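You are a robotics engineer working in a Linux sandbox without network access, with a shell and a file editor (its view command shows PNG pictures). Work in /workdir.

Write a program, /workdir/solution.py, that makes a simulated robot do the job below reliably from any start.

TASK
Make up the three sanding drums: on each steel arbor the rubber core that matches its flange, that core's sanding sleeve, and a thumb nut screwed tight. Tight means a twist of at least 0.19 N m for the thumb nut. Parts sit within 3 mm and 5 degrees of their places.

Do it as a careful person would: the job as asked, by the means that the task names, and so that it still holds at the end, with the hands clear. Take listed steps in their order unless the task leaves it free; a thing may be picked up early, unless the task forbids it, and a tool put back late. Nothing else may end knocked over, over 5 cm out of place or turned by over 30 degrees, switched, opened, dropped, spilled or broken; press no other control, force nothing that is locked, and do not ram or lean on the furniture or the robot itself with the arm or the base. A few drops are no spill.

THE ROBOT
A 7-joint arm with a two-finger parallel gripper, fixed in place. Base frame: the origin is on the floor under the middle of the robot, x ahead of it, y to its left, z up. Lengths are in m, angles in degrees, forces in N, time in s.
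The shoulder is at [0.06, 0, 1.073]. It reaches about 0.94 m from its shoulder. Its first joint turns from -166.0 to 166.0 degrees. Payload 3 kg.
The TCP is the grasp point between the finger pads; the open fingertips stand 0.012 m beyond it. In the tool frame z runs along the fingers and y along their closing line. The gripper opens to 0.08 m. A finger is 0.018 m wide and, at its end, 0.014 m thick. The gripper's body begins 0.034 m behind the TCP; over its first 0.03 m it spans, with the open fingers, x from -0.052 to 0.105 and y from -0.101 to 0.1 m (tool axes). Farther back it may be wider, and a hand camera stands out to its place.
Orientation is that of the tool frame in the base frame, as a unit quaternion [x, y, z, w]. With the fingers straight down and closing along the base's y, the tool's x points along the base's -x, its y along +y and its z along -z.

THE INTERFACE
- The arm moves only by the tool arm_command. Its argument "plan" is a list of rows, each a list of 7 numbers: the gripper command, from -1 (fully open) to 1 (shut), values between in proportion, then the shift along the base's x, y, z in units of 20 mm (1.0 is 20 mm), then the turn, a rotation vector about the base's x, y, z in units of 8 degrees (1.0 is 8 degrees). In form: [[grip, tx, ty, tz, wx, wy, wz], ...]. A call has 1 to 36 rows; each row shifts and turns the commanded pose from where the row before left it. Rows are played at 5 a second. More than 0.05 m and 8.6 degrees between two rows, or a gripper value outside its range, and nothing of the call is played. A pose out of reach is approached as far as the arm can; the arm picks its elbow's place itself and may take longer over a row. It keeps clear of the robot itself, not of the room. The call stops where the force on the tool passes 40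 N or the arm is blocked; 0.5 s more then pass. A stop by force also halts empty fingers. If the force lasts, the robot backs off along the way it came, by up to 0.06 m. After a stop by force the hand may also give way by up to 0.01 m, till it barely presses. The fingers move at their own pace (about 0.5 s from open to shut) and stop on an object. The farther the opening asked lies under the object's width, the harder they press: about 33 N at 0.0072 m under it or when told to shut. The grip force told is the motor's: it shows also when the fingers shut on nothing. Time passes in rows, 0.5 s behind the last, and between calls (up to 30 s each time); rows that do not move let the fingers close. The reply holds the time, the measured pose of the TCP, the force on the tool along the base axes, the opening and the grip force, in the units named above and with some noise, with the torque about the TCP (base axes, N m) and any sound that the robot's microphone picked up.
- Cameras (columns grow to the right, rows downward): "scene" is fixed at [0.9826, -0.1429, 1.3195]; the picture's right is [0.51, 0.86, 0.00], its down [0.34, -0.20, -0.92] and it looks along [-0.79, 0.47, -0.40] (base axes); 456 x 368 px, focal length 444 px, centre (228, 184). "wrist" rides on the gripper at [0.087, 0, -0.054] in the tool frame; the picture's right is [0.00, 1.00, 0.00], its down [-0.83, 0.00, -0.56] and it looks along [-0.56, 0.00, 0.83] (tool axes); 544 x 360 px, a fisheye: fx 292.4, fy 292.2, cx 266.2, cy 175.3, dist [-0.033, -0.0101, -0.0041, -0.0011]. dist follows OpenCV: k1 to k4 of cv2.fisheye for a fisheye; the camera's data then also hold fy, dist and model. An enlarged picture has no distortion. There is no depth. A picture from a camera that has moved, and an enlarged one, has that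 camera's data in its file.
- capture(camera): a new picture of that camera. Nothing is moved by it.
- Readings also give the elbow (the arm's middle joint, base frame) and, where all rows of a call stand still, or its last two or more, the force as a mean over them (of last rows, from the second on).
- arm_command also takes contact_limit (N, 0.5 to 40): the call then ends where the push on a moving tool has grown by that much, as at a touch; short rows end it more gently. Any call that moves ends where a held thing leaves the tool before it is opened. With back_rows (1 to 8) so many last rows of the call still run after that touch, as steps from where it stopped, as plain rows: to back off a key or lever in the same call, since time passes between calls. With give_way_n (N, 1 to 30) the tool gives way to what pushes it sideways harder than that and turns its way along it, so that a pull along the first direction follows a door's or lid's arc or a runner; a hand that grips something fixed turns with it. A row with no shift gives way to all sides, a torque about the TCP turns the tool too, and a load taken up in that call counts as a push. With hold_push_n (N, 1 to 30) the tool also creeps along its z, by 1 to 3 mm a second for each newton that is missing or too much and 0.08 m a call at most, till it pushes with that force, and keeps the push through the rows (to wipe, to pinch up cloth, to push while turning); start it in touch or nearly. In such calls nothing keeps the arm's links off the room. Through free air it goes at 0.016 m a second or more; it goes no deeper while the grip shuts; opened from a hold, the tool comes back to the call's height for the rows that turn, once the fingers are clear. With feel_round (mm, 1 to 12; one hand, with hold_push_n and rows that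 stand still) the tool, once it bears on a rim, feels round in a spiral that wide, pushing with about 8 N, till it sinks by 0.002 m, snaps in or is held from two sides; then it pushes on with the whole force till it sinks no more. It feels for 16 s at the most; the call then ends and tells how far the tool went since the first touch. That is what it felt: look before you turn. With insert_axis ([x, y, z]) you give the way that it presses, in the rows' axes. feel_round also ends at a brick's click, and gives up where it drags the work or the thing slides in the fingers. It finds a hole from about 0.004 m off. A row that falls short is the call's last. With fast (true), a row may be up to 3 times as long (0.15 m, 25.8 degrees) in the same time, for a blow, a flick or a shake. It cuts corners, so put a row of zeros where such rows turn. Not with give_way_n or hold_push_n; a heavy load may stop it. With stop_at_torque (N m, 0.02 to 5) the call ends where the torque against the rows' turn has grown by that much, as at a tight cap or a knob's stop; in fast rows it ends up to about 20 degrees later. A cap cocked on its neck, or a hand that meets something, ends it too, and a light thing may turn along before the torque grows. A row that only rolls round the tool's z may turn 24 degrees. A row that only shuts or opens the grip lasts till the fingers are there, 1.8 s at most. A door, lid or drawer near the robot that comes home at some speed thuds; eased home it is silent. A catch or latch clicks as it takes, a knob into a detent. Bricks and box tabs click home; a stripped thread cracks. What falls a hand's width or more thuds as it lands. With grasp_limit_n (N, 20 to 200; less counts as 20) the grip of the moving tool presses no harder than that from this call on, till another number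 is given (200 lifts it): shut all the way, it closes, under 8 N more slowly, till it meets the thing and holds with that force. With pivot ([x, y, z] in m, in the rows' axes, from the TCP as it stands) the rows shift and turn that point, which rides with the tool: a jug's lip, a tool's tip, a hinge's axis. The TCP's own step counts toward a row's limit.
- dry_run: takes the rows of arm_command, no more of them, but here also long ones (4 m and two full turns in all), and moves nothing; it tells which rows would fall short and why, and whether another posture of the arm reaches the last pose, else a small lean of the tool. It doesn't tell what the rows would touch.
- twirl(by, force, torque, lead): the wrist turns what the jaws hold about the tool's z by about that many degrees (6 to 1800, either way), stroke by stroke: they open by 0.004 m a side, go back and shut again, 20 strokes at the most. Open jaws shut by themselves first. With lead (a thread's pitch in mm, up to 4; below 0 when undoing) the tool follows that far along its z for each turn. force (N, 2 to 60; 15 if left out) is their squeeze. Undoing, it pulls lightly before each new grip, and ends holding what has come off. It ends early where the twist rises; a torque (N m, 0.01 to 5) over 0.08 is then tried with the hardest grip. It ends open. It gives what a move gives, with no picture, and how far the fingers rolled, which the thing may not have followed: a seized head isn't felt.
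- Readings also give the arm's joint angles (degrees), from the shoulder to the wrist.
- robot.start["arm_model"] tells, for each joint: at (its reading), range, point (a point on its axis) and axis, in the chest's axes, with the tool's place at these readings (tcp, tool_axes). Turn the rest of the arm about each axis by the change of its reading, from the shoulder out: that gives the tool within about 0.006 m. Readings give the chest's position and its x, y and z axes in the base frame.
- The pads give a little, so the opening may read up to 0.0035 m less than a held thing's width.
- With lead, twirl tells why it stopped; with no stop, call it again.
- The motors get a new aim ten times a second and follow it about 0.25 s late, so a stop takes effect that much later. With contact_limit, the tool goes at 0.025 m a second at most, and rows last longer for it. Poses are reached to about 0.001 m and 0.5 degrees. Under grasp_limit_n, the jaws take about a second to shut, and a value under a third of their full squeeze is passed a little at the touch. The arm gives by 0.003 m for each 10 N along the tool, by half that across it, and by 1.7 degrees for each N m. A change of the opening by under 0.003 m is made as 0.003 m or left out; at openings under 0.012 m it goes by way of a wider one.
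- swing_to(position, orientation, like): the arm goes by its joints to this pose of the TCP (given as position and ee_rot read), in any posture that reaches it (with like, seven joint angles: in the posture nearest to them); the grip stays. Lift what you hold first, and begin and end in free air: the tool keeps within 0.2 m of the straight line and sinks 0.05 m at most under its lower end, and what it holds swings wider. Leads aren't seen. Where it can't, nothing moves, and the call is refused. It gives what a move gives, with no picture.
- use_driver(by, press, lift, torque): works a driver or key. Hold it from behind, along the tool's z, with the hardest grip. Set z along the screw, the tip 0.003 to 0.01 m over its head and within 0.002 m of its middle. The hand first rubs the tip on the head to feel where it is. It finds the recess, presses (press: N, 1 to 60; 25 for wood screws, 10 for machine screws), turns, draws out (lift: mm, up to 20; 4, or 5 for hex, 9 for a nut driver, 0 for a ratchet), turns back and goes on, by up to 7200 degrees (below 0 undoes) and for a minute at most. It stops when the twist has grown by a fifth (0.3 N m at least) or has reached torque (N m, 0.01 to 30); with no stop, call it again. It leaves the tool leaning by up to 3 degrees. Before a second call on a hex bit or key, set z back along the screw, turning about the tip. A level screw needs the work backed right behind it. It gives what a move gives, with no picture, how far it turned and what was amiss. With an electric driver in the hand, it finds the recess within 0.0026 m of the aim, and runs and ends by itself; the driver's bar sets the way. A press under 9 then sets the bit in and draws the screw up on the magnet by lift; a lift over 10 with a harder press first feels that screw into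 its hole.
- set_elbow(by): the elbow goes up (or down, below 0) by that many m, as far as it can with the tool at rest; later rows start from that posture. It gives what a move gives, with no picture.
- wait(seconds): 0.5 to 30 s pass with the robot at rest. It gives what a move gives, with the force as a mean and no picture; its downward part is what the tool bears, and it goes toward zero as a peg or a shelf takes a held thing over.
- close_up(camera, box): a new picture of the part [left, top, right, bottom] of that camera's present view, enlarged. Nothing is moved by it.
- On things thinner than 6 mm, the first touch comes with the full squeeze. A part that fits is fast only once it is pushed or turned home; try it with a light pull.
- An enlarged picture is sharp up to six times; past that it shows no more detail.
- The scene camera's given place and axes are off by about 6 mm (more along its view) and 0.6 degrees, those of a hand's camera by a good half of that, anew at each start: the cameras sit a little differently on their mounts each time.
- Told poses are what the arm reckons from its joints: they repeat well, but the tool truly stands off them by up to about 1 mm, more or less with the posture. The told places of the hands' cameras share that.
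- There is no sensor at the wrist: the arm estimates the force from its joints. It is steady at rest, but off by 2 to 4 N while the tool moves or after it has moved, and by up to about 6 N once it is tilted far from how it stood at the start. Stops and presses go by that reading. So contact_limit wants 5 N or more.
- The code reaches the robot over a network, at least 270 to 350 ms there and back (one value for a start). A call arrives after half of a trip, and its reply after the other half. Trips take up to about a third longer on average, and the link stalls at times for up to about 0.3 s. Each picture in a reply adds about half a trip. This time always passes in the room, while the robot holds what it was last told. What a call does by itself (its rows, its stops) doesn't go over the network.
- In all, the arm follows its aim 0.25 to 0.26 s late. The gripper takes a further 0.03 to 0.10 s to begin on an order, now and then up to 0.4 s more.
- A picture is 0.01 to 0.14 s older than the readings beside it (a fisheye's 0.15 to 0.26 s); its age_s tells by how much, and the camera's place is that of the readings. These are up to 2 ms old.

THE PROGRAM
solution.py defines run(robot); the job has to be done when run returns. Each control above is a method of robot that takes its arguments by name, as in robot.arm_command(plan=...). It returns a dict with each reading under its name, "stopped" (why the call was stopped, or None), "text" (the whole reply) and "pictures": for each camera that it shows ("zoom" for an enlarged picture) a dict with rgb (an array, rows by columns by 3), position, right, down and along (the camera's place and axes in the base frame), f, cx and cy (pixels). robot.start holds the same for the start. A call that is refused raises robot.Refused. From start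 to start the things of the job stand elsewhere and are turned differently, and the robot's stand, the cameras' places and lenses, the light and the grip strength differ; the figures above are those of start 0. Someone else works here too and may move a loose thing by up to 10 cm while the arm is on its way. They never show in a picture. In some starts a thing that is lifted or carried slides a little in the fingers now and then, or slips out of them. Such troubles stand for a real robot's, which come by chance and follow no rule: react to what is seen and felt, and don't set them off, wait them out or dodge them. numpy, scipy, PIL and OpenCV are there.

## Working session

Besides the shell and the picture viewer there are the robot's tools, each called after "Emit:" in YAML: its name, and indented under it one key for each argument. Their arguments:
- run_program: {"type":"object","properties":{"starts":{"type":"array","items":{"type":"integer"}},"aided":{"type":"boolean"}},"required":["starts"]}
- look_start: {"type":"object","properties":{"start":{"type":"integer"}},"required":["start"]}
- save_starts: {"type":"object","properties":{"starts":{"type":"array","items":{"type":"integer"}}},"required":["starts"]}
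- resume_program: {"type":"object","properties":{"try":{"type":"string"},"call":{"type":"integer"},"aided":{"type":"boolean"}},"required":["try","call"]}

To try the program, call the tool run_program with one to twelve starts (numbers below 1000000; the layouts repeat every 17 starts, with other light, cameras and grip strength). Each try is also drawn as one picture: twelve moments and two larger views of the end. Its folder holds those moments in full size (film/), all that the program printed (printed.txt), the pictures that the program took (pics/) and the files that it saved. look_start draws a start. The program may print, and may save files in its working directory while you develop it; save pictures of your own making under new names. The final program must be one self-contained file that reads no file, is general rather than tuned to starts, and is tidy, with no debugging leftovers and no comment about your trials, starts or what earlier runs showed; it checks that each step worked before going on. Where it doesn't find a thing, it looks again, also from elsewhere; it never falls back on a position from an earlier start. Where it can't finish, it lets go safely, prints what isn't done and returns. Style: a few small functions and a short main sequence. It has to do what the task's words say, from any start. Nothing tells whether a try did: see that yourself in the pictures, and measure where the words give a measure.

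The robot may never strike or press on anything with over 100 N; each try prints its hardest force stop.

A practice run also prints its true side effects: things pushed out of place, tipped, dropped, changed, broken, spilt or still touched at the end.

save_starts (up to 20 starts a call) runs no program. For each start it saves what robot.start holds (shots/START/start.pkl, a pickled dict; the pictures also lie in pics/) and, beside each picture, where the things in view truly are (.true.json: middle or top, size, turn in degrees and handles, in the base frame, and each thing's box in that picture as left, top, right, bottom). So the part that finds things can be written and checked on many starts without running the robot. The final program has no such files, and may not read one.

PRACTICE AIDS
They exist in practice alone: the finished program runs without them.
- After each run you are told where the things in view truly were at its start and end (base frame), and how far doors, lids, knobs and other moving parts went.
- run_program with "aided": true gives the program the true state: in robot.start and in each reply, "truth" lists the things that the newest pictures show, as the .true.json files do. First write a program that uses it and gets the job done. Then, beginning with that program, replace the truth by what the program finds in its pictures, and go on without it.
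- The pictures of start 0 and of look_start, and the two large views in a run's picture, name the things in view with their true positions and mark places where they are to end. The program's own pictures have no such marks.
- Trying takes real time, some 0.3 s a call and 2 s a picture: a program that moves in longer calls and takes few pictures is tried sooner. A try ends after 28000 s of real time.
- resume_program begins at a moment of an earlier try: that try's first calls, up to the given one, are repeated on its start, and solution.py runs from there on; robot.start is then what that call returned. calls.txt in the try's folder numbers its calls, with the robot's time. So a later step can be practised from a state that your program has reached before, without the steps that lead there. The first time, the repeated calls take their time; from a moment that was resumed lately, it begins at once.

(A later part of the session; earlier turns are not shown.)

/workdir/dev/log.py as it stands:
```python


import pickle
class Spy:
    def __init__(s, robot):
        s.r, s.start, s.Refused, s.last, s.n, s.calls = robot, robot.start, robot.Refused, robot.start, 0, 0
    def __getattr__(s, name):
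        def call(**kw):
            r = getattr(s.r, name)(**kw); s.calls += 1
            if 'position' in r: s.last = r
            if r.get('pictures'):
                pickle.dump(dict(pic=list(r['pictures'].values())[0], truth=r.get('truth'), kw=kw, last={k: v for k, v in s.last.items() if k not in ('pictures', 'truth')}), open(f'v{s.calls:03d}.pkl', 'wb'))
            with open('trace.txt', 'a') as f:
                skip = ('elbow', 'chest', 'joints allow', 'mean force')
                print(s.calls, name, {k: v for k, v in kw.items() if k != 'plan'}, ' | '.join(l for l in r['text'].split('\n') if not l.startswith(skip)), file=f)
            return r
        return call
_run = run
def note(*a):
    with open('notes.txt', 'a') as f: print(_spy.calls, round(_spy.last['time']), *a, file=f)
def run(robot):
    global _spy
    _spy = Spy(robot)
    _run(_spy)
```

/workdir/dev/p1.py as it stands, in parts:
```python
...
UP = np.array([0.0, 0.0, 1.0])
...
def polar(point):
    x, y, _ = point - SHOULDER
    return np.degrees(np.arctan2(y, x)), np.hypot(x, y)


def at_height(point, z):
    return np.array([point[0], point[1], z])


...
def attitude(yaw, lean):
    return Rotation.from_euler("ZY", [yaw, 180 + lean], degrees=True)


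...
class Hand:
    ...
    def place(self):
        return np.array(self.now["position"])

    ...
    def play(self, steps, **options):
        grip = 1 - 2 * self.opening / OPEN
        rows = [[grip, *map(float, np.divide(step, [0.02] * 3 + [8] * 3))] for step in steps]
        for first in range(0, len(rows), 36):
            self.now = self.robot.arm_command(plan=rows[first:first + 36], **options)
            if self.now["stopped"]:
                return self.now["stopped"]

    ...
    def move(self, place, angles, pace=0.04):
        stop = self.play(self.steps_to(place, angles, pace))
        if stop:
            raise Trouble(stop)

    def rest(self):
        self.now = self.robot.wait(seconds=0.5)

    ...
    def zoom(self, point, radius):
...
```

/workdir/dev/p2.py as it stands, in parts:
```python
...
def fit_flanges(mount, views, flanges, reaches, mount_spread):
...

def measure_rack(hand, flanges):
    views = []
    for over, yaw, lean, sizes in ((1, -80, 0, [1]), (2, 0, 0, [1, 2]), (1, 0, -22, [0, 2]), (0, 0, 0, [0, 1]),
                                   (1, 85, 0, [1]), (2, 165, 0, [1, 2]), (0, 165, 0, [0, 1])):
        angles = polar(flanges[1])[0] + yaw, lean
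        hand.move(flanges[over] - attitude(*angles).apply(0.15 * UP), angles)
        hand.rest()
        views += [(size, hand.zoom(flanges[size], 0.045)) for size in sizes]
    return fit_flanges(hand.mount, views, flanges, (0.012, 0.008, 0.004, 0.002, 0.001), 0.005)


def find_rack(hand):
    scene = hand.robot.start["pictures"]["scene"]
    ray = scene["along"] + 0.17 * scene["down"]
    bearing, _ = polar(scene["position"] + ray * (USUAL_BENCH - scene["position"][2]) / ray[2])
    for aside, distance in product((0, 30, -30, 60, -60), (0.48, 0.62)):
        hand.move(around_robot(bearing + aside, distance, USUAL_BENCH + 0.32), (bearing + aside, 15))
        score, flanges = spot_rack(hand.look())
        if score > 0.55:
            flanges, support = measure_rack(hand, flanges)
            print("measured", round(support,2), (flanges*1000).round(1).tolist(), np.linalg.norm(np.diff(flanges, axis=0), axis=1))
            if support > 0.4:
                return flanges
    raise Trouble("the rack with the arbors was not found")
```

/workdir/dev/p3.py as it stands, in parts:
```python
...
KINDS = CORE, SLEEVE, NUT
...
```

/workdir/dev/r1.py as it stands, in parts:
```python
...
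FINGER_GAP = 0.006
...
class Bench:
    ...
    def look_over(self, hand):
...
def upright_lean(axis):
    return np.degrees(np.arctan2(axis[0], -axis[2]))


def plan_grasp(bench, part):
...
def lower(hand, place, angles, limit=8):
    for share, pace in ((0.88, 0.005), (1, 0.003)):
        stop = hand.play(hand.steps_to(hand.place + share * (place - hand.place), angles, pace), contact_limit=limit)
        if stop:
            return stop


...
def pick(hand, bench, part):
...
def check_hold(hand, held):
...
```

View /tmp/m.png

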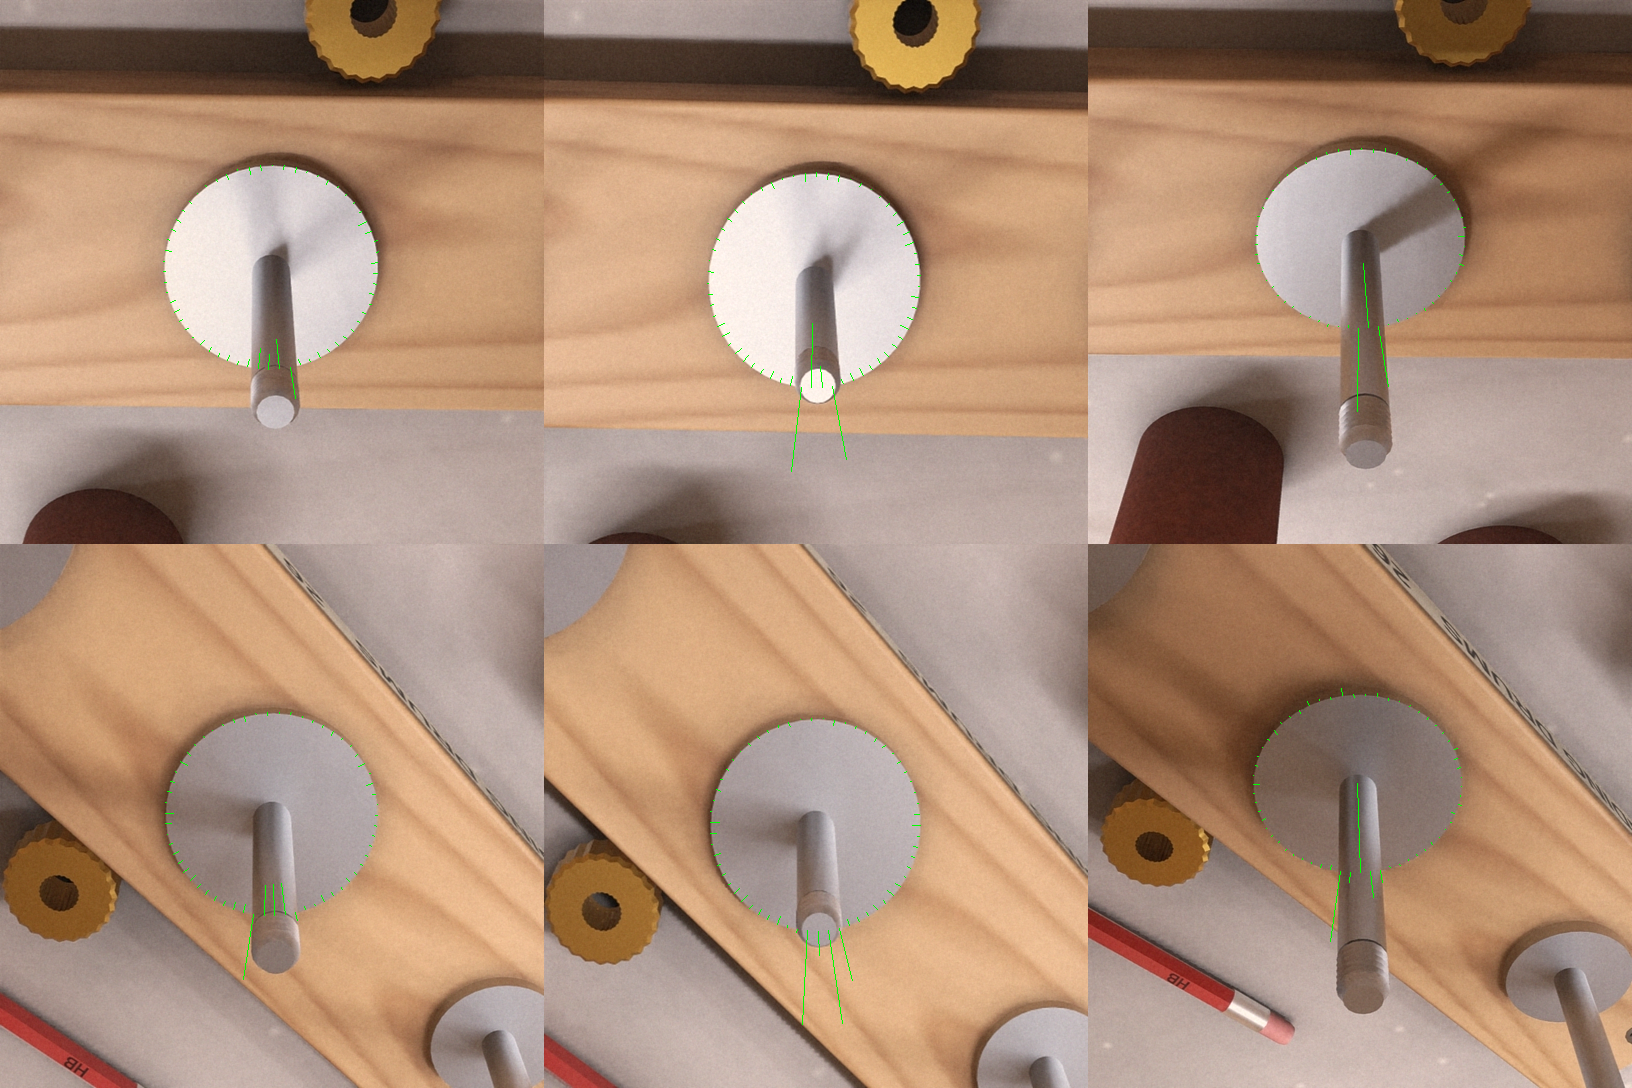

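```bash
cd /workdir && python - <<'E'
s=open('dev/p2.py').read()
a=s.index('def measure_rack'); b=s.index('def find_rack')
s=s[:a]+'''def measure_rack(hand, flanges):
    """Measures the flanges from three sides, far and then near, and with them how the camera sits on the hand."""
    views = []
    for height, yaws in ((0.24, (-80, 40, 160)), (0.095, (160, 40, -80))):
        for yaw in yaws:
            hand.move(flanges[1] + height * UP, (polar(flanges[1])[0] + yaw, 0))
            hand.rest()
            views += [(size, hand.zoom(flanges[size], 0.045)) for size in range(3)]
        flanges, support = fit_flanges(hand.mount, views, flanges, (0.012, 0.008, 0.004, 0.002, 0.001), 0.005)
        if support < 0.4:
            break
    return flanges, support


'''+s[b:]
s=s.replace('''            print("measured", round(support,2), (flanges*1000).round(1).tolist(), np.linalg.norm(np.diff(flanges, axis=0), axis=1))''','''            note("measured", round(support,2), (flanges*1000).round(1).tolist(), (hand.mount*1000).round(1))''')
open('dev/p2.py','w').write(s)
E
cat dev/p1.py dev/p2.py dev/p3.py dev/p4.py dev/r1.py > solution.py; cat >> solution.py <<'E'

def run(robot):
    hand = Hand(robot)
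    bench = Bench(find_rack(hand))
    pickle.dump(dict(flanges=bench.flanges, mount=hand.mount), open('cal.pkl', 'wb'))
    bench.look_over(hand)
    size = int(hand.mount[0] * 1e6) % 3
    for kind in KINDS:
        seat = bench.seat(kind, size)
        part = max((part for part in bench.loose if (part.kind, part.radius) == (kind, seat.radius)), key=lambda p: plan_grasp(bench, p)[0])
        held = pick(hand, bench, part)
        angles = polar(seat.centre)[0] + 30, upright_lean(held.axis)
        turn = attitude(*angles)
        tcp = seat.centre - turn.apply(held.centre)
        hand.move(at_height(tcp, hand.place[2]), angles, 0.03)
        check_hold(hand, held)
        entry = {'core': 0.058, 'sleeve': 0.05, 'nut': 0.008}[kind.name]
        for off in ((0, 0), (.7, 0), (-.7, 0), (0, .7), (0, -.7), (1.3, 0), (-1.3, 0), (0, 1.3), (0, -1.3), (2.2, 0), (-3.5, 0), (0, 0)):
            t = tcp + turn.apply([*off, 0]) / 1000
            hand.move(t + (entry + 0.008) * UP, angles, 0.01); hand.rest()
            hand.move(t + (entry + 0.004) * UP, angles, 0.002); hand.rest()
            e = lambda: (turn.inv().apply(hand.place - tcp - entry * UP) * 1000).round(1)
            e0 = e()
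            stop = hand.play([[0, 0, -0.001, 0, 0, 0]] * 12, contact_limit=8)
            note('try', kind.name, size, off, e0, e(), hand.now['contact_force'], (stop or '')[:50])
            if stop:
                t0 = hand.now['time']
                stop = hand.play(np.zeros((10, 6)), hold_push_n=8, feel_round=4, insert_axis=[0, 0, -1])
                note('   feel', e(), round(hand.now['time'] - t0, 1), hand.now['contact_force'], stop, hand.now['text'].split('\n')[-1][:200] if not stop else '')
            hand.move(at_height(hand.place, tcp[2] + entry + 0.012), angles, 0.005)
            check_hold(hand, held)
        lower(hand, tcp - 0.002 * UP, angles)
        hand.opening = 2 * (held.radius + FINGER_GAP)
        hand.play(np.zeros((2, 6)))
        hand.move(at_height(tcp, 1.01), angles, 0.03)
        bench.fitted.append(seat)
E
cat dev/log.py >> solution.py
```

```text
(no output)
```

Emit:
run_program:
  starts: [7,11]
  aided: true

```text
start 7: the program crashed; ended at 615 s after 357 calls; force stops 0; side effects: none; picture: runs/018_start7/film.png
truly, at the start (base frame, m): small drum core middle [0.33, -0.713, 0.885], turned -154.0 degrees; small sanding sleeve middle [0.239, -0.469, 0.884], turned -52.0 degrees; medium drum core middle [0.18, -0.484, 0.885], turned -86.0 degrees; medium sanding sleeve middle [-0.062, -0.499, 0.884], turned 104.0 degrees; large drum core middle [0.363, -0.528, 0.885], turned -68.0 degrees; large sanding sleeve middle [0.084, -0.469, 0.884], turned -155.0 degrees; thumb nut middle [0.205, -0.537, 0.868], turned 6.0 degrees; thumb nut middle [0.138, -0.546, 0.868], turned 70.0 degrees; thumb nut middle [0.015, -0.768, 0.868], turned 15.0 degrees; vice jaw middle [-0.3, -0.433, 0.93], slid to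 0.0 (shut 0.0, open 0.08); vice screw bar middle [-0.3, -0.359, 0.906], turned to 0.0 degrees (shut 0.0, open 200.0)
truly, at the end (base frame, m): small drum core middle [0.33, -0.713, 0.885], turned -154.0 degrees; small sanding sleeve middle [0.239, -0.469, 0.884], turned -52.0 degrees; medium drum core middle [0.18, -0.484, 0.885], turned -86.0 degrees; medium sanding sleeve middle [-0.062, -0.499, 0.884], turned 104.0 degrees; large drum core middle [0.02, -0.614, 0.909], turned -109.0 degrees; large sanding sleeve middle [0.02, -0.614, 0.908], turned 82.0 degrees; thumb nut middle [0.02, -0.614, 0.949], turned -169.0 degrees; thumb nut middle [0.138, -0.546, 0.868], turned 70.0 degrees; thumb nut middle [0.015, -0.768, 0.868], turned 15.0 degrees; pencil middle [0.08, -0.705, 0.864], turned -175.0 degrees; open wax tin middle [-0.15, -0.75, 0.871], turned 180.0 degrees; pine offcut middle [0.25, -0.72, 0.87], turned -170.0 degrees; sanding disc middle [0.04, -0.926, 0.99], turned to 0.0 degrees (shut 0.0, open 360.0); sander switch middle [-0.1, -0.895, 0.915], turned to -10.0 degrees (shut -10.0, open 10.0); dowel pin middle [0.256, -0.82, 0.894], turned 180.0 degrees; dowel pin middle [0.277, -0.808, 0.894], turned 180.0 degrees
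truly, parts that move: vice jaw slides from 0 (shut) to 80 (open) mm: 0 at the start, 0 to 0 on the way, 0 at the end; vice screw bar turns from 0 (shut) to 200 (open) degrees: 0 at the start, 0 to 0 on the way, 0 at the end; sanding disc turns from 0 (shut) to 360 (open) degrees: 0 at the start, 0 to 0 on the way, 0 at the end; sander switch turns from -10 (shut) to 10 (open) degrees: -10 at the start, -10 to -10 on the way, -10 at the end
Traceback (most recent call last):
  File "solution.py", line 693, in run
    _run(_spy)
    ~~~~^^^^^^
  File "solution.py", line 663, in run
    hand.move(at_height(hand.place, tcp[2] + entry + 0.012), angles, 0.005)
    ~~~~~~~~~^^^^^^^^^^^^^^^^^^^^^^^^^^^^^^^^^^^^^^^^^^^^^^^^^^^^^^^^^^^^^^
  File "solution.py", line 135, in move
    raise Trouble(stop)
<run_path>.Trouble: stopped in row 3: the held thing left the tool; the commanded pose is now the measured one

start 11: the program ran to its end; ended at 746 s after 434 calls; force stops 1, the hardest at 40 N; side effects: none; picture: runs/018_start11/film.png
truly, at the start (base frame, m): small drum core middle [0.627, -0.049, 0.885], turned 57.0 degrees; small sanding sleeve middle [0.553, 0.014, 0.884], turned 13.0 degrees; medium drum core middle [0.576, 0.405, 0.885], turned 168.0 degrees; medium sanding sleeve middle [0.471, 0.056, 0.884], turned 170.0 degrees; large drum core middle [0.637, 0.279, 0.885], turned 124.0 degrees; large sanding sleeve middle [0.489, 0.195, 0.884], turned -178.0 degrees; thumb nut middle [0.533, 0.336, 0.868], turned 26.0 degrees; thumb nut middle [0.744, 0.327, 0.868], turned -157.0 degrees; thumb nut middle [0.538, 0.094, 0.868], turned -65.0 degrees; pencil middle [0.705, 0.08, 0.864], turned -85.0 degrees; vice jaw middle [0.434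, -0.3, 0.93], slid to 0.0 (shut 0.0, open 0.08); open wax tin middle [0.75, -0.15, 0.871], turned -90.0 degrees; pine offcut middle [0.72, 0.25, 0.87], turned -80.0 degrees; vice screw bar middle [0.359, -0.3, 0.906], turned to 0.0 degrees (shut 0.0, open 200.0); sanding disc middle [0.926, 0.04, 0.99], turned to 0.0 degrees (shut 0.0, open 360.0)
truly, at the end (base frame, m): small drum core middle [0.614, 0.185, 0.909], turned 43.0 degrees; small sanding sleeve middle [0.613, 0.185, 0.908], turned 15.0 degrees; medium drum core middle [0.576, 0.405, 0.885], turned 168.0 degrees; medium sanding sleeve middle [0.471, 0.056, 0.884], turned 170.0 degrees; large drum core middle [0.637, 0.279, 0.885], turned 124.0 degrees; large sanding sleeve middle [0.489, 0.195, 0.884], turned -178.0 degrees; thumb nut middle [0.614, 0.185, 0.949], turned -27.0 degrees; thumb nut middle [0.744, 0.327, 0.868], turned -157.0 degrees; thumb nut middle [0.538, 0.094, 0.868], turned -65.0 degrees; pine offcut middle [0.72, 0.25, 0.87], turned -80.0 degrees; pencil middle [0.705, 0.08, 0.864], turned -85.0 degrees; dowel pin middle [0.808, 0.277, 0.894], turned -90.0 degrees; dowel pin middle [0.82, 0.256, 0.894], turned -90.0 degrees; dowel tin middle [0.82, 0.27, 0.88], turned -90.0 degrees; dowel pin middle [0.832, 0.277, 0.894], turned -90.0 degrees; rough spacer block middle [0.755, 0.385, 0.87], turned 2.0 degrees
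truly, parts that move: vice jaw slides from 0 (shut) to 80 (open) mm: 0 at the start, 0 to 0 on the way, 0 at the end; vice screw bar turns from 0 (shut) to 200 (open) degrees: 0 at the start, 0 to 0 on the way, 0 at the end; sanding disc turns from 0 (shut) to 360 (open) degrees: 0 at the start, 0 to 0 on the way, 0 at the end; sander switch turns from -10 (shut) to 10 (open) degrees: -10 at the start, -10 to -10 on the way, -10 at the end
```

```bash
cd /workdir && grep -v "np.float" runs/018_start11/notes.txt | cut -c1-230 | sed 's/stopped in row/row/; s/the force on the tool changed//'
```

```text
33 43 measured 0.86 [[613.9, 185.0, 884.7], [613.9, 107.6, 884.7], [614.0, 19.1, 884.7]] [ -2.1 -41.2 -92.8   4.4   0.6  -0.9]
79 110 plan core 0.013 -0.14 66 0
83 123 close core 0.013 0.89 0.8 [626.6 -49.4 885.7] [-0.1  0.2  0. ]
86 131 grip 0.0249 17.9
88 133 hold [ 0.3  0.  14.8] 0.54 [-0.5  0.1 -0. ] 0.65 [ 0.7  0.3 -1.1] 0.6 0.0249
92 139 hold [ 0.3  0.  14.8] 0.42 [-0.3  0.1 -0. ] 0.57 [ 0.7  0.2 -1.2] 0.2 0.0249
97 148 try core 0 (0, 0) [ 0.4  0.  -4.1] [ 0.3 -0.4  8.2] [0.2, 0.0, 0.3] 
100 152 hold [ 0.3  0.  14.8] 0.43 [-0.3  0.2 -0. ] 0.58 [ 0.7  0.2 -1.2] 0.4 0.0249
105 161 try core 0 (0.7, 0) [ 0.7 -0.2 -3.8] [ 0.5 -0.5  8. ] [-0.1, -0.4, 1.6] 
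108 164 hold [ 0.3  0.  14.8] 0.43 [-0.3  0.1 -0. ] 0.57 [ 0.6  0.2 -1.1] 0.1 0.0249
113 173 try core 0 (-0.7, 0) [-0.3  0.1 -3.8] [-0.3 -0.3  0.9] [-1.3, 0.0, 1.0] row 10:  b
114 186    feel [ 0.5 -0.3 57.9] 13.1 [1.4, -0.3, 1.1] row 10: it sank and bears again, or is held from two sides; the commanded pose is now the measured one 
117 191 hold [ 0.3  0.  14.8] 0.42 [-0.2  0.2 -0. ] 0.59 [ 1.3  0.3 -1.4] 1.3 0.0249
122 200 try core 0 (0, 0.7) [ 0.1  0.9 -4.7] [0.2 0.1 7.7] [0.7, -1.5, 0.8] 
125 203 hold [ 0.3  0.  14.8] 0.44 [-0.2  0.1 -0. ] 0.59 [ 0.8  0.2 -1.2] 0.3 0.0249
130 212 try core 0 (0, -0.7) [-0.3 -0.7 -4.3] [-0.4 -0.7  8.2] [-0.3, 0.0, 2.7] 
133 216 hold [ 0.3  0.  14.8] 0.43 [-0.2  0.2 -0. ] 0.6 [ 1.8  0.4 -1.6] 2.4 0.0249
138 225 try core 0 (1.3, 0) [ 1.  -0.4 -4. ] [ 0.5 -0.4  8.5] [0.5, -0.5, 1.0] 
141 228 hold [ 0.3  0.  14.8] 0.42 [-0.2  0.2 -0. ] 0.58 [ 1.3  0.3 -1.4] 1.3 0.0249
146 237 try core 0 (-1.3, 0) [-1.2 -0.5 -4.4] [-0.9 -0.5  0.7] [-1.1, -0.7, 2.0] row 10:  b
147 243    feel [ 0.1 -0.3 57.7] 6.6 [0.0, 0.6, 1.0] row 10: it sank and bears again, or is held from two sides; the commanded pose is now the measured one 
150 248 hold [ 0.3  0.  14.8] 0.41 [0.3 0.2 0. ] 0.6 [ 1.8  0.3 -1.6] 1.0 0.0249
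155 257 try core 0 (0, 1.3) [ 0.7  1.7 -4.3] [0.2 0.3 7.3] [2.6, -0.8, 3.8] 
158 260 hold [ 0.3  0.  14.8] 0.42 [0.1 0.1 0. ] 0.57 [ 1.4  0.2 -1.4] 0.4 0.0249
163 269 try core 0 (0, -1.3) [ 0.2 -1.1 -4.1] [ 0.1 -0.9  7.5] [-1.1, -0.1, 0.6] 
166 272 hold [ 0.3  0.  14.8] 0.43 [0.1 0.  0. ] 0.56 [ 1.   0.2 -1.2] -0.8 0.0249
171 281 try core 0 (2.2, 0) [ 2.2 -0.2 -4.3] [ 2.1  0.2 -1.2] [-0.4, -1.0, 1.7] row 8:  by
172 288    feel [ 0.6 -0.  57.9] 6.9 [-0.4, -1.9, 1.3] row 10: it sank and bears again, or is held from two sides; the commanded pose is now the measured one 
175 293 hold [ 0.3  0.  14.8] 0.39 [-0.6  0.1 -0. ] 0.56 [ 1.   0.3 -1.4] 1.6 0.0249
180 302 try core 0 (-3.5, 0) [-3.3  0.6 -3.9] [-3.1  0.6 -0.9] [-0.9, -0.9, 2.3] row 9:  by
181 310    feel [ 0.6 -0.2 58.1] 8.4 [-0.8, -0.6, 2.4] row 10: it sank and bears again, or is held from two sides; the commanded pose is now the measured one 
184 315 hold [ 0.3  0.  14.8] 0.43 [-0.1  0.2 -0. ] 0.59 [ 1.2  0.3 -1.5] 0.4 0.0249
189 324 try core 0 (0, 0) [ 0.2 -0.2 -4.4] [-0.1 -0.4  7.9] [-0.1, 0.4, 0.5] 
192 327 hold [ 0.3  0.  14.8] 0.43 [-0.1  0.3 -0. ] 0.57 [ 0.8  0.4 -1.3] -0.4 0.0249
196 336 plan sleeve 0.016 -0.14 42 0
200 340 close sleeve 0.016 0.86 0.79 [553.1  14.  885.2] [-0.7  0.5  0. ]
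203 348 grip 0.0307 18.3
205 350 hold [-0.3  0.  15.2] 0.55 [-0.4 -0.2 -0. ] 0.61 [-1.5 -0.   1. ] -1.3 0.0307
209 356 hold [-0.3  0.  15.2] 0.57 [-0.3  0.2 -0. ] 0.64 [-1.2  0.1  0.1] -3.5 0.0307
214 365 try sleeve 0 (0, 0) [ 0.6 -0.  -4. ] [0.3 0.3 8.1] [-0.1, -1.6, 0.1] 
217 368 hold [-0.3  0.  15.2] 0.57 [-0.2  0.1 -0. ] 0.65 [-0.5  0.  -0.5] -1.4 0.0307
222 377 try sleeve 0 (0.7, 0) [ 0.3  0.3 -3.9] [0.  0.3 7.9] [-0.5, -1.1, -0.6] 
225 380 hold [-0.3  0.  15.2] 0.59 [-0.5  0.  -0. ] 0.63 [-0.7  0.  -0.5] -1.4 0.0307
230 390 try sleeve 0 (-0.7, 0) [-1.  -0.2 -4.1] [-0.1  0.3  7.9] [-0.2, -0.5, 1.3] 
233 392 hold [-0.3  0.  15.2] 0.57 [-0.6  0.1 -0. ] 0.65 [-0.7  0.1 -0.4] -2.5 0.0307
238 401 try sleeve 0 (0, 0.7) [-0.7  0.8 -4.2] [-0.3  0.8  7.1] [2.8, -1.9, 2.1] 
241 404 hold [-0.3  0.  15.2] 0.53 [-0.4  0.  -0. ] 0.63 [-0.7  0.  -0.5] -2.1 0.0307
246 414 try sleeve 0 (0, -0.7) [-0.2 -0.8 -3.5] [-0.3 -1.   7.8] [-0.9, -0.3, 0.2] 
249 417 hold [-0.3  0.  15.2] 0.57 [-0.3  0.1 -0. ] 0.64 [-0.7  0.1 -0.5] -2.1 0.0307
254 426 try sleeve 0 (1.3, 0) [ 1.2 -0.5 -3.8] [ 1.2 -0.4  8.3] [-1.4, -0.1, 0.4] 
257 429 hold [-0.3  0.  15.2] 0.57 [-0.4  0.  -0. ] 0.65 [-0.9  0.  -0.5] -2.3 0.0305
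262 438 try sleeve 0 (-1.3, 0) [-1.3  0.3 -3.9] [-0.8  0.3  7.6] [-0.3, -0.7, 1.4] 
265 441 hold [-0.3  0.  15.2] 0.58 [-0.4  0.1 -0. ] 0.63 [-0.7  0.1 -0.6] -1.6 0.0305
270 450 try sleeve 0 (0, 1.3) [-0.3  1.3 -4.7] [-0.6  0.4  7.9] [0.3, -2.4, 1.3] 
273 453 hold [-0.3  0.  15.2] 0.57 [-0.3  0.  -0. ] 0.63 [-0.6  0.  -0.6] -2.2 0.0305
278 462 try sleeve 0 (0, -1.3) [ 0.  -2.2 -4. ] [-0.3 -1.6  7.5] [-3.2, 0.7, 2.1] 
281 465 hold [-0.3  0.  15.2] 0.52 [0.3 0.3 0. ] 0.6 [-0.2  0.3 -0.7] -3.2 0.0305
286 474 try sleeve 0 (2.2, 0) [ 1.9 -0.2 -3.9] [ 1.6 -0.3  7.9] [-0.1, 1.7, 2.3] 
289 478 hold [-0.3  0.  15.2] 0.56 [-1.1  0.1 -0. ] 0.63 [-1.   0.2 -0.7] -0.0 0.0304
294 486 try sleeve 0 (-3.5, 0) [-3.5 -0.2 -3.9] [-3.9 -0.6  0.4] [0.3, -0.1, 3.4] row 9:  by
295 497    feel [-0.  -0.7 50.5] 11.4 [-0.5, -0.7, 0.8] row 10: it sank and bears again, or is held from two sides; the commanded pose is now the measured one 
298 502 hold [-0.3  0.  15.2] 0.53 [0.7 0.  0. ] 0.7 [ 0.8  0.2 -1.6] -3.7 0.0308
303 511 try sleeve 0 (0, 0) [ 0.4  0.6 -3.8] [-0.3 -0.3  8.4] [0.1, 1.4, 1.5] 
306 514 hold [-0.3  0.  15.2] 0.55 [ 0.6 -0.   0. ] 0.67 [ 0.9  0.1 -1.6] -3.0 0.0308
310 523 plan nut 0.0123 -0.17 66 0
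314 528 close nut 0.0123 0.99 0.77 [532.9 335.5 868.7] [ 0.5 -0.6  0. ]
317 536 grip 0.0237 36.8
319 538 hold [ 0.2 -0.   8.3] 0.47 [ 0.1  0.1 -0. ] 0.55 [ 1.6  0.1 -1.3] -0.2 0.0237
323 544 hold [ 0.2 -0.   8.3] 0.57 [ 0.   0.1 -0. ] 0.64 [-0.2  0.1  0.1] 3.4 0.0237
328 553 try nut 0 (0, 0) [-0.4 -0.  -3.7] [ 0.2 -0.3  0.4] [0.0, -1.7, 0.1] row 9:  by
329 558    feel [ 0.3 -0.3  0.5] 5.0 [-0.9, -2.0, 0.0] row 10: it sank and bears again, or is held from two sides; the commanded pose is now the measured one 
332 561 hold [ 0.2 -0.   8.3] 0.61 [ 0.8  0.2 -0. ] 0.66 [0.7 0.1 0.1] 3.5 0.0237
337 569 try nut 0 (0.7, 0) [ 1.1 -1.2 -4.1] [ 0.6 -0.2 -0. ] [-0.2, 0.0, 1.4] row 6:  by
338 575    feel [ 0.6 -0.2  0.1] 5.8 [0.0, 0.2, 0.9] row 10: it sank and bears again, or is held from two sides; the commanded pose is now the measured one 
341 578 hold [ 0.2 -0.   8.3] 0.6 [ 0.4 -0.  -0. ] 0.62 [ 0.  -0.   0.3] 3.1 0.0237
346 585 try nut 0 (-0.7, 0) [-0.9 -0.1 -3.7] [-0.6 -0.2  0. ] [-1.0, -1.1, 0.0] row 6:  by
347 590    feel [-0.4 -0.2  0. ] 4.4 [-1.4, -0.7, 0.2] row 10: it sank and bears again, or is held from two sides; the commanded pose is now the measured one 
350 594 hold [ 0.2 -0.   8.3] 0.66 [ 2.1  0.1 -0. ] 0.66 [1.8 0.1 0.3] 2.0 0.0237
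355 601 try nut 0 (0, 0.7) [ 0.   0.4 -4. ] [-0.3 -0.4 -0.3] [2.4, -1.0, 1.5] row 5:  by
356 608    feel [-0.4 -0.4 -0.2] 6.9 [-1.1, -0.8, 2.8] row 10: it sank and bears again, or is held from two sides; the commanded pose is now the measured one 
359 612 hold [ 0.2 -0.   8.3] 0.65 [ 2.1  0.1 -0. ] 0.68 [1.2 0.1 0.7] 3.7 0.0237
364 620 try nut 0 (0, -0.7) [ 0.  -1.2 -4. ] [-0.2 -0.4 -0.4] [0.6, 0.5, 1.4] row 9:  by
365 625    feel [-0.1 -0.5 -0.3] 5.0 [-0.3, 0.3, 1.2] row 10: it sank and bears again, or is held from two sides; the commanded pose is now the measured one 
368 628 hold [ 0.2 -0.   8.3] 0.65 [ 2.1  0.2 -0. ] 0.67 [0.8 0.  1.1] 4.0 0.0237
373 636 try nut 0 (1.3, 0) [ 0.9 -0.4 -4.3] [ 0.5 -0.4 -0.7] [-0.5, -0.8, 0.0] row 5:  by
374 641    feel [ 0.6 -0.4 -0.6] 4.6 [-0.1, -0.8, 0.0] row 10: it sank and bears again, or is held from two sides; the commanded pose is now the measured one 
377 644 hold [ 0.2 -0.   8.3] 0.55 [ 1.8  0.1 -0. ] 0.63 [ 0.3 -0.   1.2] 3.6 0.0237
382 651 try nut 0 (-1.3, 0) [-0.9  0.5 -4.2] [-1.4  0.1 -2.9] [-0.3, -1.0, 0.4] row 4:  by
383 656    feel [-0.4 -0.2 -1. ] 4.8 [0.9, -0.8, -0.4] row 10: it sank and bears again, or is held from two sides; the commanded pose is now the measured one 
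386 659 hold [ 0.2 -0.   8.3] 0.62 [ 3.7  0.1 -0. ] 0.72 [2.1 0.1 1.4] 2.3 0.0237
391 666 try nut 0 (0, 1.3) [ 0.1  1.3 -4.2] [-0.2 -0.2 -3. ] [0.8, -1.1, -0.3] row 3: the force on the tool passed its
392 672    feel [-0.2 -0.2 -2.8] 6.6 [-0.1, -0.8, 0.2] row 10: it sank and bears again, or is held from two sides; the commanded pose is now the measured one 
395 675 hold [ 0.2 -0.   8.3] 0.43 [ 4.6 -0.  -0. ] 0.65 [1.5 0.1 3.1] 0.4 0.0237
400 683 try nut 0 (0, -1.3) [-0.2 -0.4 -3.4] [-0.2 -0.4 -3.4] [-0.3, 0.0, 2.2] row 5:  by
401 688    feel [-0.1 -0.4 -3.3] 5.1 [0.7, 0.1, 2.5] row 10: it sank and bears again, or is held from two sides; the commanded pose is now the measured one 
404 691 hold [ 0.2 -0.   8.3] 0.32 [ 4.6  0.2 -0. ] 0.64 [1.6 0.2 3.4] 0.9 0.0237
409 699 try nut 0 (2.2, 0) [ 1.6 -0.5 -4.1] [ 1.6 -0.5 -4.1] [0.9, -1.4, 2.2] row 6:  by
410 704    feel [ 1.5 -0.6 -4.1] 5.2 [0.8, -1.7, 1.3] row 10: it sank and bears again, or is held from two sides; the commanded pose is now the measured one 
413 707 hold [ 0.2 -0.   8.3] 0.38 [ 4.  -0.1 -0. ] 0.64 [-0.3  0.2  4.2] 1.5 0.0234
418 714 try nut 0 (-3.5, 0) [-3.5 -0.1 -5.5] [-3.2  0.1 -5.5] [-0.1, -1.6, 2.1] row 6:  by
419 722    feel [ 0.5 -0.4 -4.5] 7.7 [1.2, -0.5, 1.2] row 10: it sank and bears again, or is held from two sides; the commanded pose is now the measured one 
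422 725 hold [ 0.2 -0.   8.3] 0.22 [ 0.7 -0.2 -0. ] 0.63 [1.6 0.2 3.9] -1.8 0.0234
427 733 try nut 0 (0, 0) [ 0.3 -0.5 -4.8] [ 0.3 -0.5 -4.8] [0.8, -0.8, 1.8] row 5:  by
428 738    feel [ 0.3 -0.4 -4.7] 5.2 [1.1, -0.3, 1.3] row 10: it sank and bears again, or is held from two sides; the commanded pose is now the measured one 
431 741 hold [ 0.2 -0.   8.3] 0.23 [ 1.1  0.5 -0. ] 0.67 [1.1 0.2 4.6] -0.6 0.0234
```

```bash
cd /workdir; ls; ls dev; cat dev/build.sh; cat dev/p1.py
```

```text
dev
pics
runs
shots
solution.py
start0
base.py
build.sh
data.py
fit0.py
log.py
mont.py
p1.py
p2.py
p3.py
p4.py
r1.py
t1.py
cd /workdir/dev; cat p1.py p2.py p3.py p4.py r1.py log.py > ../solution.py
"""Makes up three sanding drums: core, sleeve and thumb nut on each arbor of the rack."""
from dataclasses import dataclass, replace
from itertools import product

import cv2
import numpy as np
from scipy import ndimage
from scipy.spatial import ConvexHull, KDTree
from scipy.spatial.transform import Rotation

UP = np.array([0.0, 0.0, 1.0])
SHOULDER = np.array([0.06, 0.0, 1.073])
USUAL_BENCH = 0.86
FLANGE_TOP = 0.024
FLANGE_RADII = (0.016, 0.022, 0.028)
FLANGE_SHIFTS = (-0.085, -0.008, 0.080)
BOARD = (0.127, 0.033)
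OPEN = 0.08


class Trouble(Exception):
    """A step did not go as planned."""


def heading(angle):
    angle = np.radians(angle)
    return np.stack([np.cos(angle), np.sin(angle), np.zeros_like(angle)], -1)


def polar(point):
    x, y, _ = point - SHOULDER
    return np.degrees(np.arctan2(y, x)), np.hypot(x, y)


def at_height(point, z):
    return np.array([point[0], point[1], z])


def around_robot(bearing, distance, z):
    return at_height(SHOULDER + distance * heading(bearing), z)


def attitude(yaw, lean):
    return Rotation.from_euler("ZY", [yaw, 180 + lean], degrees=True)


def floor_grid(middle, half, step):
    ticks = np.arange(-half, half + step / 2, step)
    x, y = np.meshgrid(ticks, ticks)
    return middle + np.stack([x, y, 0 * x], -1)


class View:
    def __init__(self, picture, tcp, mount):
        self.picture, self.tcp, self.mount = picture, tcp, mount
        self.told_axes = np.array([picture[k] for k in ("right", "down", "along")])
        self.logs = np.log(cv2.GaussianBlur(picture["rgb"].astype(np.float32), (0, 0), 0.8) + 12)
        if "dist" in picture:
            rows, columns = np.indices(self.logs.shape[:2])
            right, down = (columns - picture["cx"]) / picture["f"], (rows - picture["cy"]) / picture["f"]
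            fingers = (down > 0.2) & (abs(right) > 0.26) | (down > 0.5)
            self.logs[fingers | (np.hypot(right, down) > 0.95)] = np.nan

    @property
    def eye(self):
        return self.tcp + self.mount[:3] @ self.told_axes

    @property
    def axes(self):
        return cv2.Rodrigues(self.mount[3:])[0] @ self.told_axes

    def project(self, points):
        lens = self.picture
        x, y, z = np.moveaxis((points - self.eye) @ self.axes.T, -1, 0)
        if "dist" in lens:
            off_axis = np.hypot(x, y) + 1e-12
            angle = np.arctan2(off_axis, z)
            scale = angle * np.polyval([*lens["dist"][::-1], 1], angle ** 2) / off_axis
        else:
            scale = 1 / np.maximum(z, 1e-3)
        return np.stack([lens["cx"] + lens["f"] * x * scale,
                         lens["cy"] + lens.get("fy", lens["f"]) * y * scale], -1) - 0.5


def sample(image, pixels):
    return cv2.remap(image, pixels.astype(np.float32), None, cv2.INTER_LINEAR, borderValue=(np.nan,) * 4)


class Hand:
    def __init__(self, robot):
        self.robot, self.now, self.opening = robot, robot.start, OPEN
        picture = robot.start["pictures"]["wrist"]
        offset = picture["position"] - self.place
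        self.mount = np.array([picture[k] @ offset for k in ("right", "down", "along")] + [0, 0, 0])

    @property
    def place(self):
        return np.array(self.now["position"])

    @property
    def turn(self):
        return Rotation.from_quat(self.now["ee_rot"])

    @property
    def angles(self):
        across, closing, forward = self.turn.as_matrix().T
        lowest = polar(self.place)[0] - 135
        yaw = np.degrees(np.arctan2(-closing[0], closing[1]))
        return (yaw - lowest) % 360 + lowest, np.degrees(np.arctan2(across[2], -forward[2]))

    def play(self, steps, **options):
        grip = 1 - 2 * self.opening / OPEN
        rows = [[grip, *map(float, np.divide(step, [0.02] * 3 + [8] * 3))] for step in steps]
        for first in range(0, len(rows), 36):
            self.now = self.robot.arm_command(plan=rows[first:first + 36], **options)
            if self.now["stopped"]:
                return self.now["stopped"]

    def steps_to(self, place, angles, pace):
        start = np.array([*polar(self.place), self.place[2], *self.angles])
        end = np.array([*polar(place), place[2], *angles])
        bearing, out, rise, yaw, lean = end - start
        length = np.linalg.norm([np.radians(bearing) * max(start[1], end[1]), out, rise])
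        count = int(max(length / pace, np.hypot(yaw, lean) / 7.5)) + 1
        steps, here, turn = [], self.place, self.turn
        for point in np.linspace(start, end, count + 1)[1:]:
            there, turned = around_robot(*point[:3]), attitude(*point[3:])
            steps.append([*(there - here), *(turned * turn.inv()).as_rotvec(degrees=True)])
            here, turn = there, turned
        return steps

    def move(self, place, angles, pace=0.04):
        stop = self.play(self.steps_to(place, angles, pace))
        if stop:
            raise Trouble(stop)

    def rest(self):
        self.now = self.robot.wait(seconds=0.5)

    def look(self):
        self.rest()
        return View(self.robot.capture(camera="wrist")["pictures"]["wrist"], self.place, self.mount)

    def zoom(self, point, radius):
        first = self.robot.start
        lens = dict(first["pictures"]["wrist"])
        for axis in ("right", "down", "along"):
            lens[axis] = (self.turn * Rotation.from_quat(first["ee_rot"]).inv()).apply(lens[axis])
        wide = View(lens, self.place, self.mount)
        half = max(45, lens["f"] * radius / np.linalg.norm(point - wide.eye))
        size = np.array(lens["rgb"].shape[1::-1])
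        middle = np.clip(wide.project(point), 0, size)
        box = np.clip([middle - half, middle + half], 0, size).astype(int).ravel().tolist()
        return View(self.robot.close_up(camera="wrist", box=box)["pictures"]["zoom"], self.place, self.mount)


def spot_rack(view):
    step = 0.003
    grid = floor_grid(at_height(view.tcp, USUAL_BENCH + FLANGE_TOP), 0.48, step)
    warmth = sample(view.logs[..., 0] - view.logs[..., 2], view.project(grid))
    warmth = np.nan_to_num(warmth, nan=np.nanmedian(warmth))
    patch = floor_grid(np.zeros(3), 0.135, step)
    best = (0, None)
    for angle in range(0, 360, 3):
        along, across = abs(patch @ heading(angle)), abs(patch @ heading(angle + 90))
        wood = (along < BOARD[0]) & (across < BOARD[1])
        flanges = np.outer(FLANGE_SHIFTS, heading(angle))
        for flange, radius in zip(flanges, FLANGE_RADII):
            wood &= np.linalg.norm(patch - flange, axis=-1) > radius
        near = (along < BOARD[0] + 0.008) & (across < BOARD[1] + 0.008)
        match = cv2.matchTemplate(warmth, np.float32(wood), cv2.TM_CCOEFF_NORMED, mask=np.float32(near))
        _, score, _, (column, row) = cv2.minMaxLoc(np.where(abs(match) < 1, match, 0))
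        if score > best[0]:
            best = score, grid[row + len(patch) // 2, column + len(patch) // 2] + flanges
    return best
```

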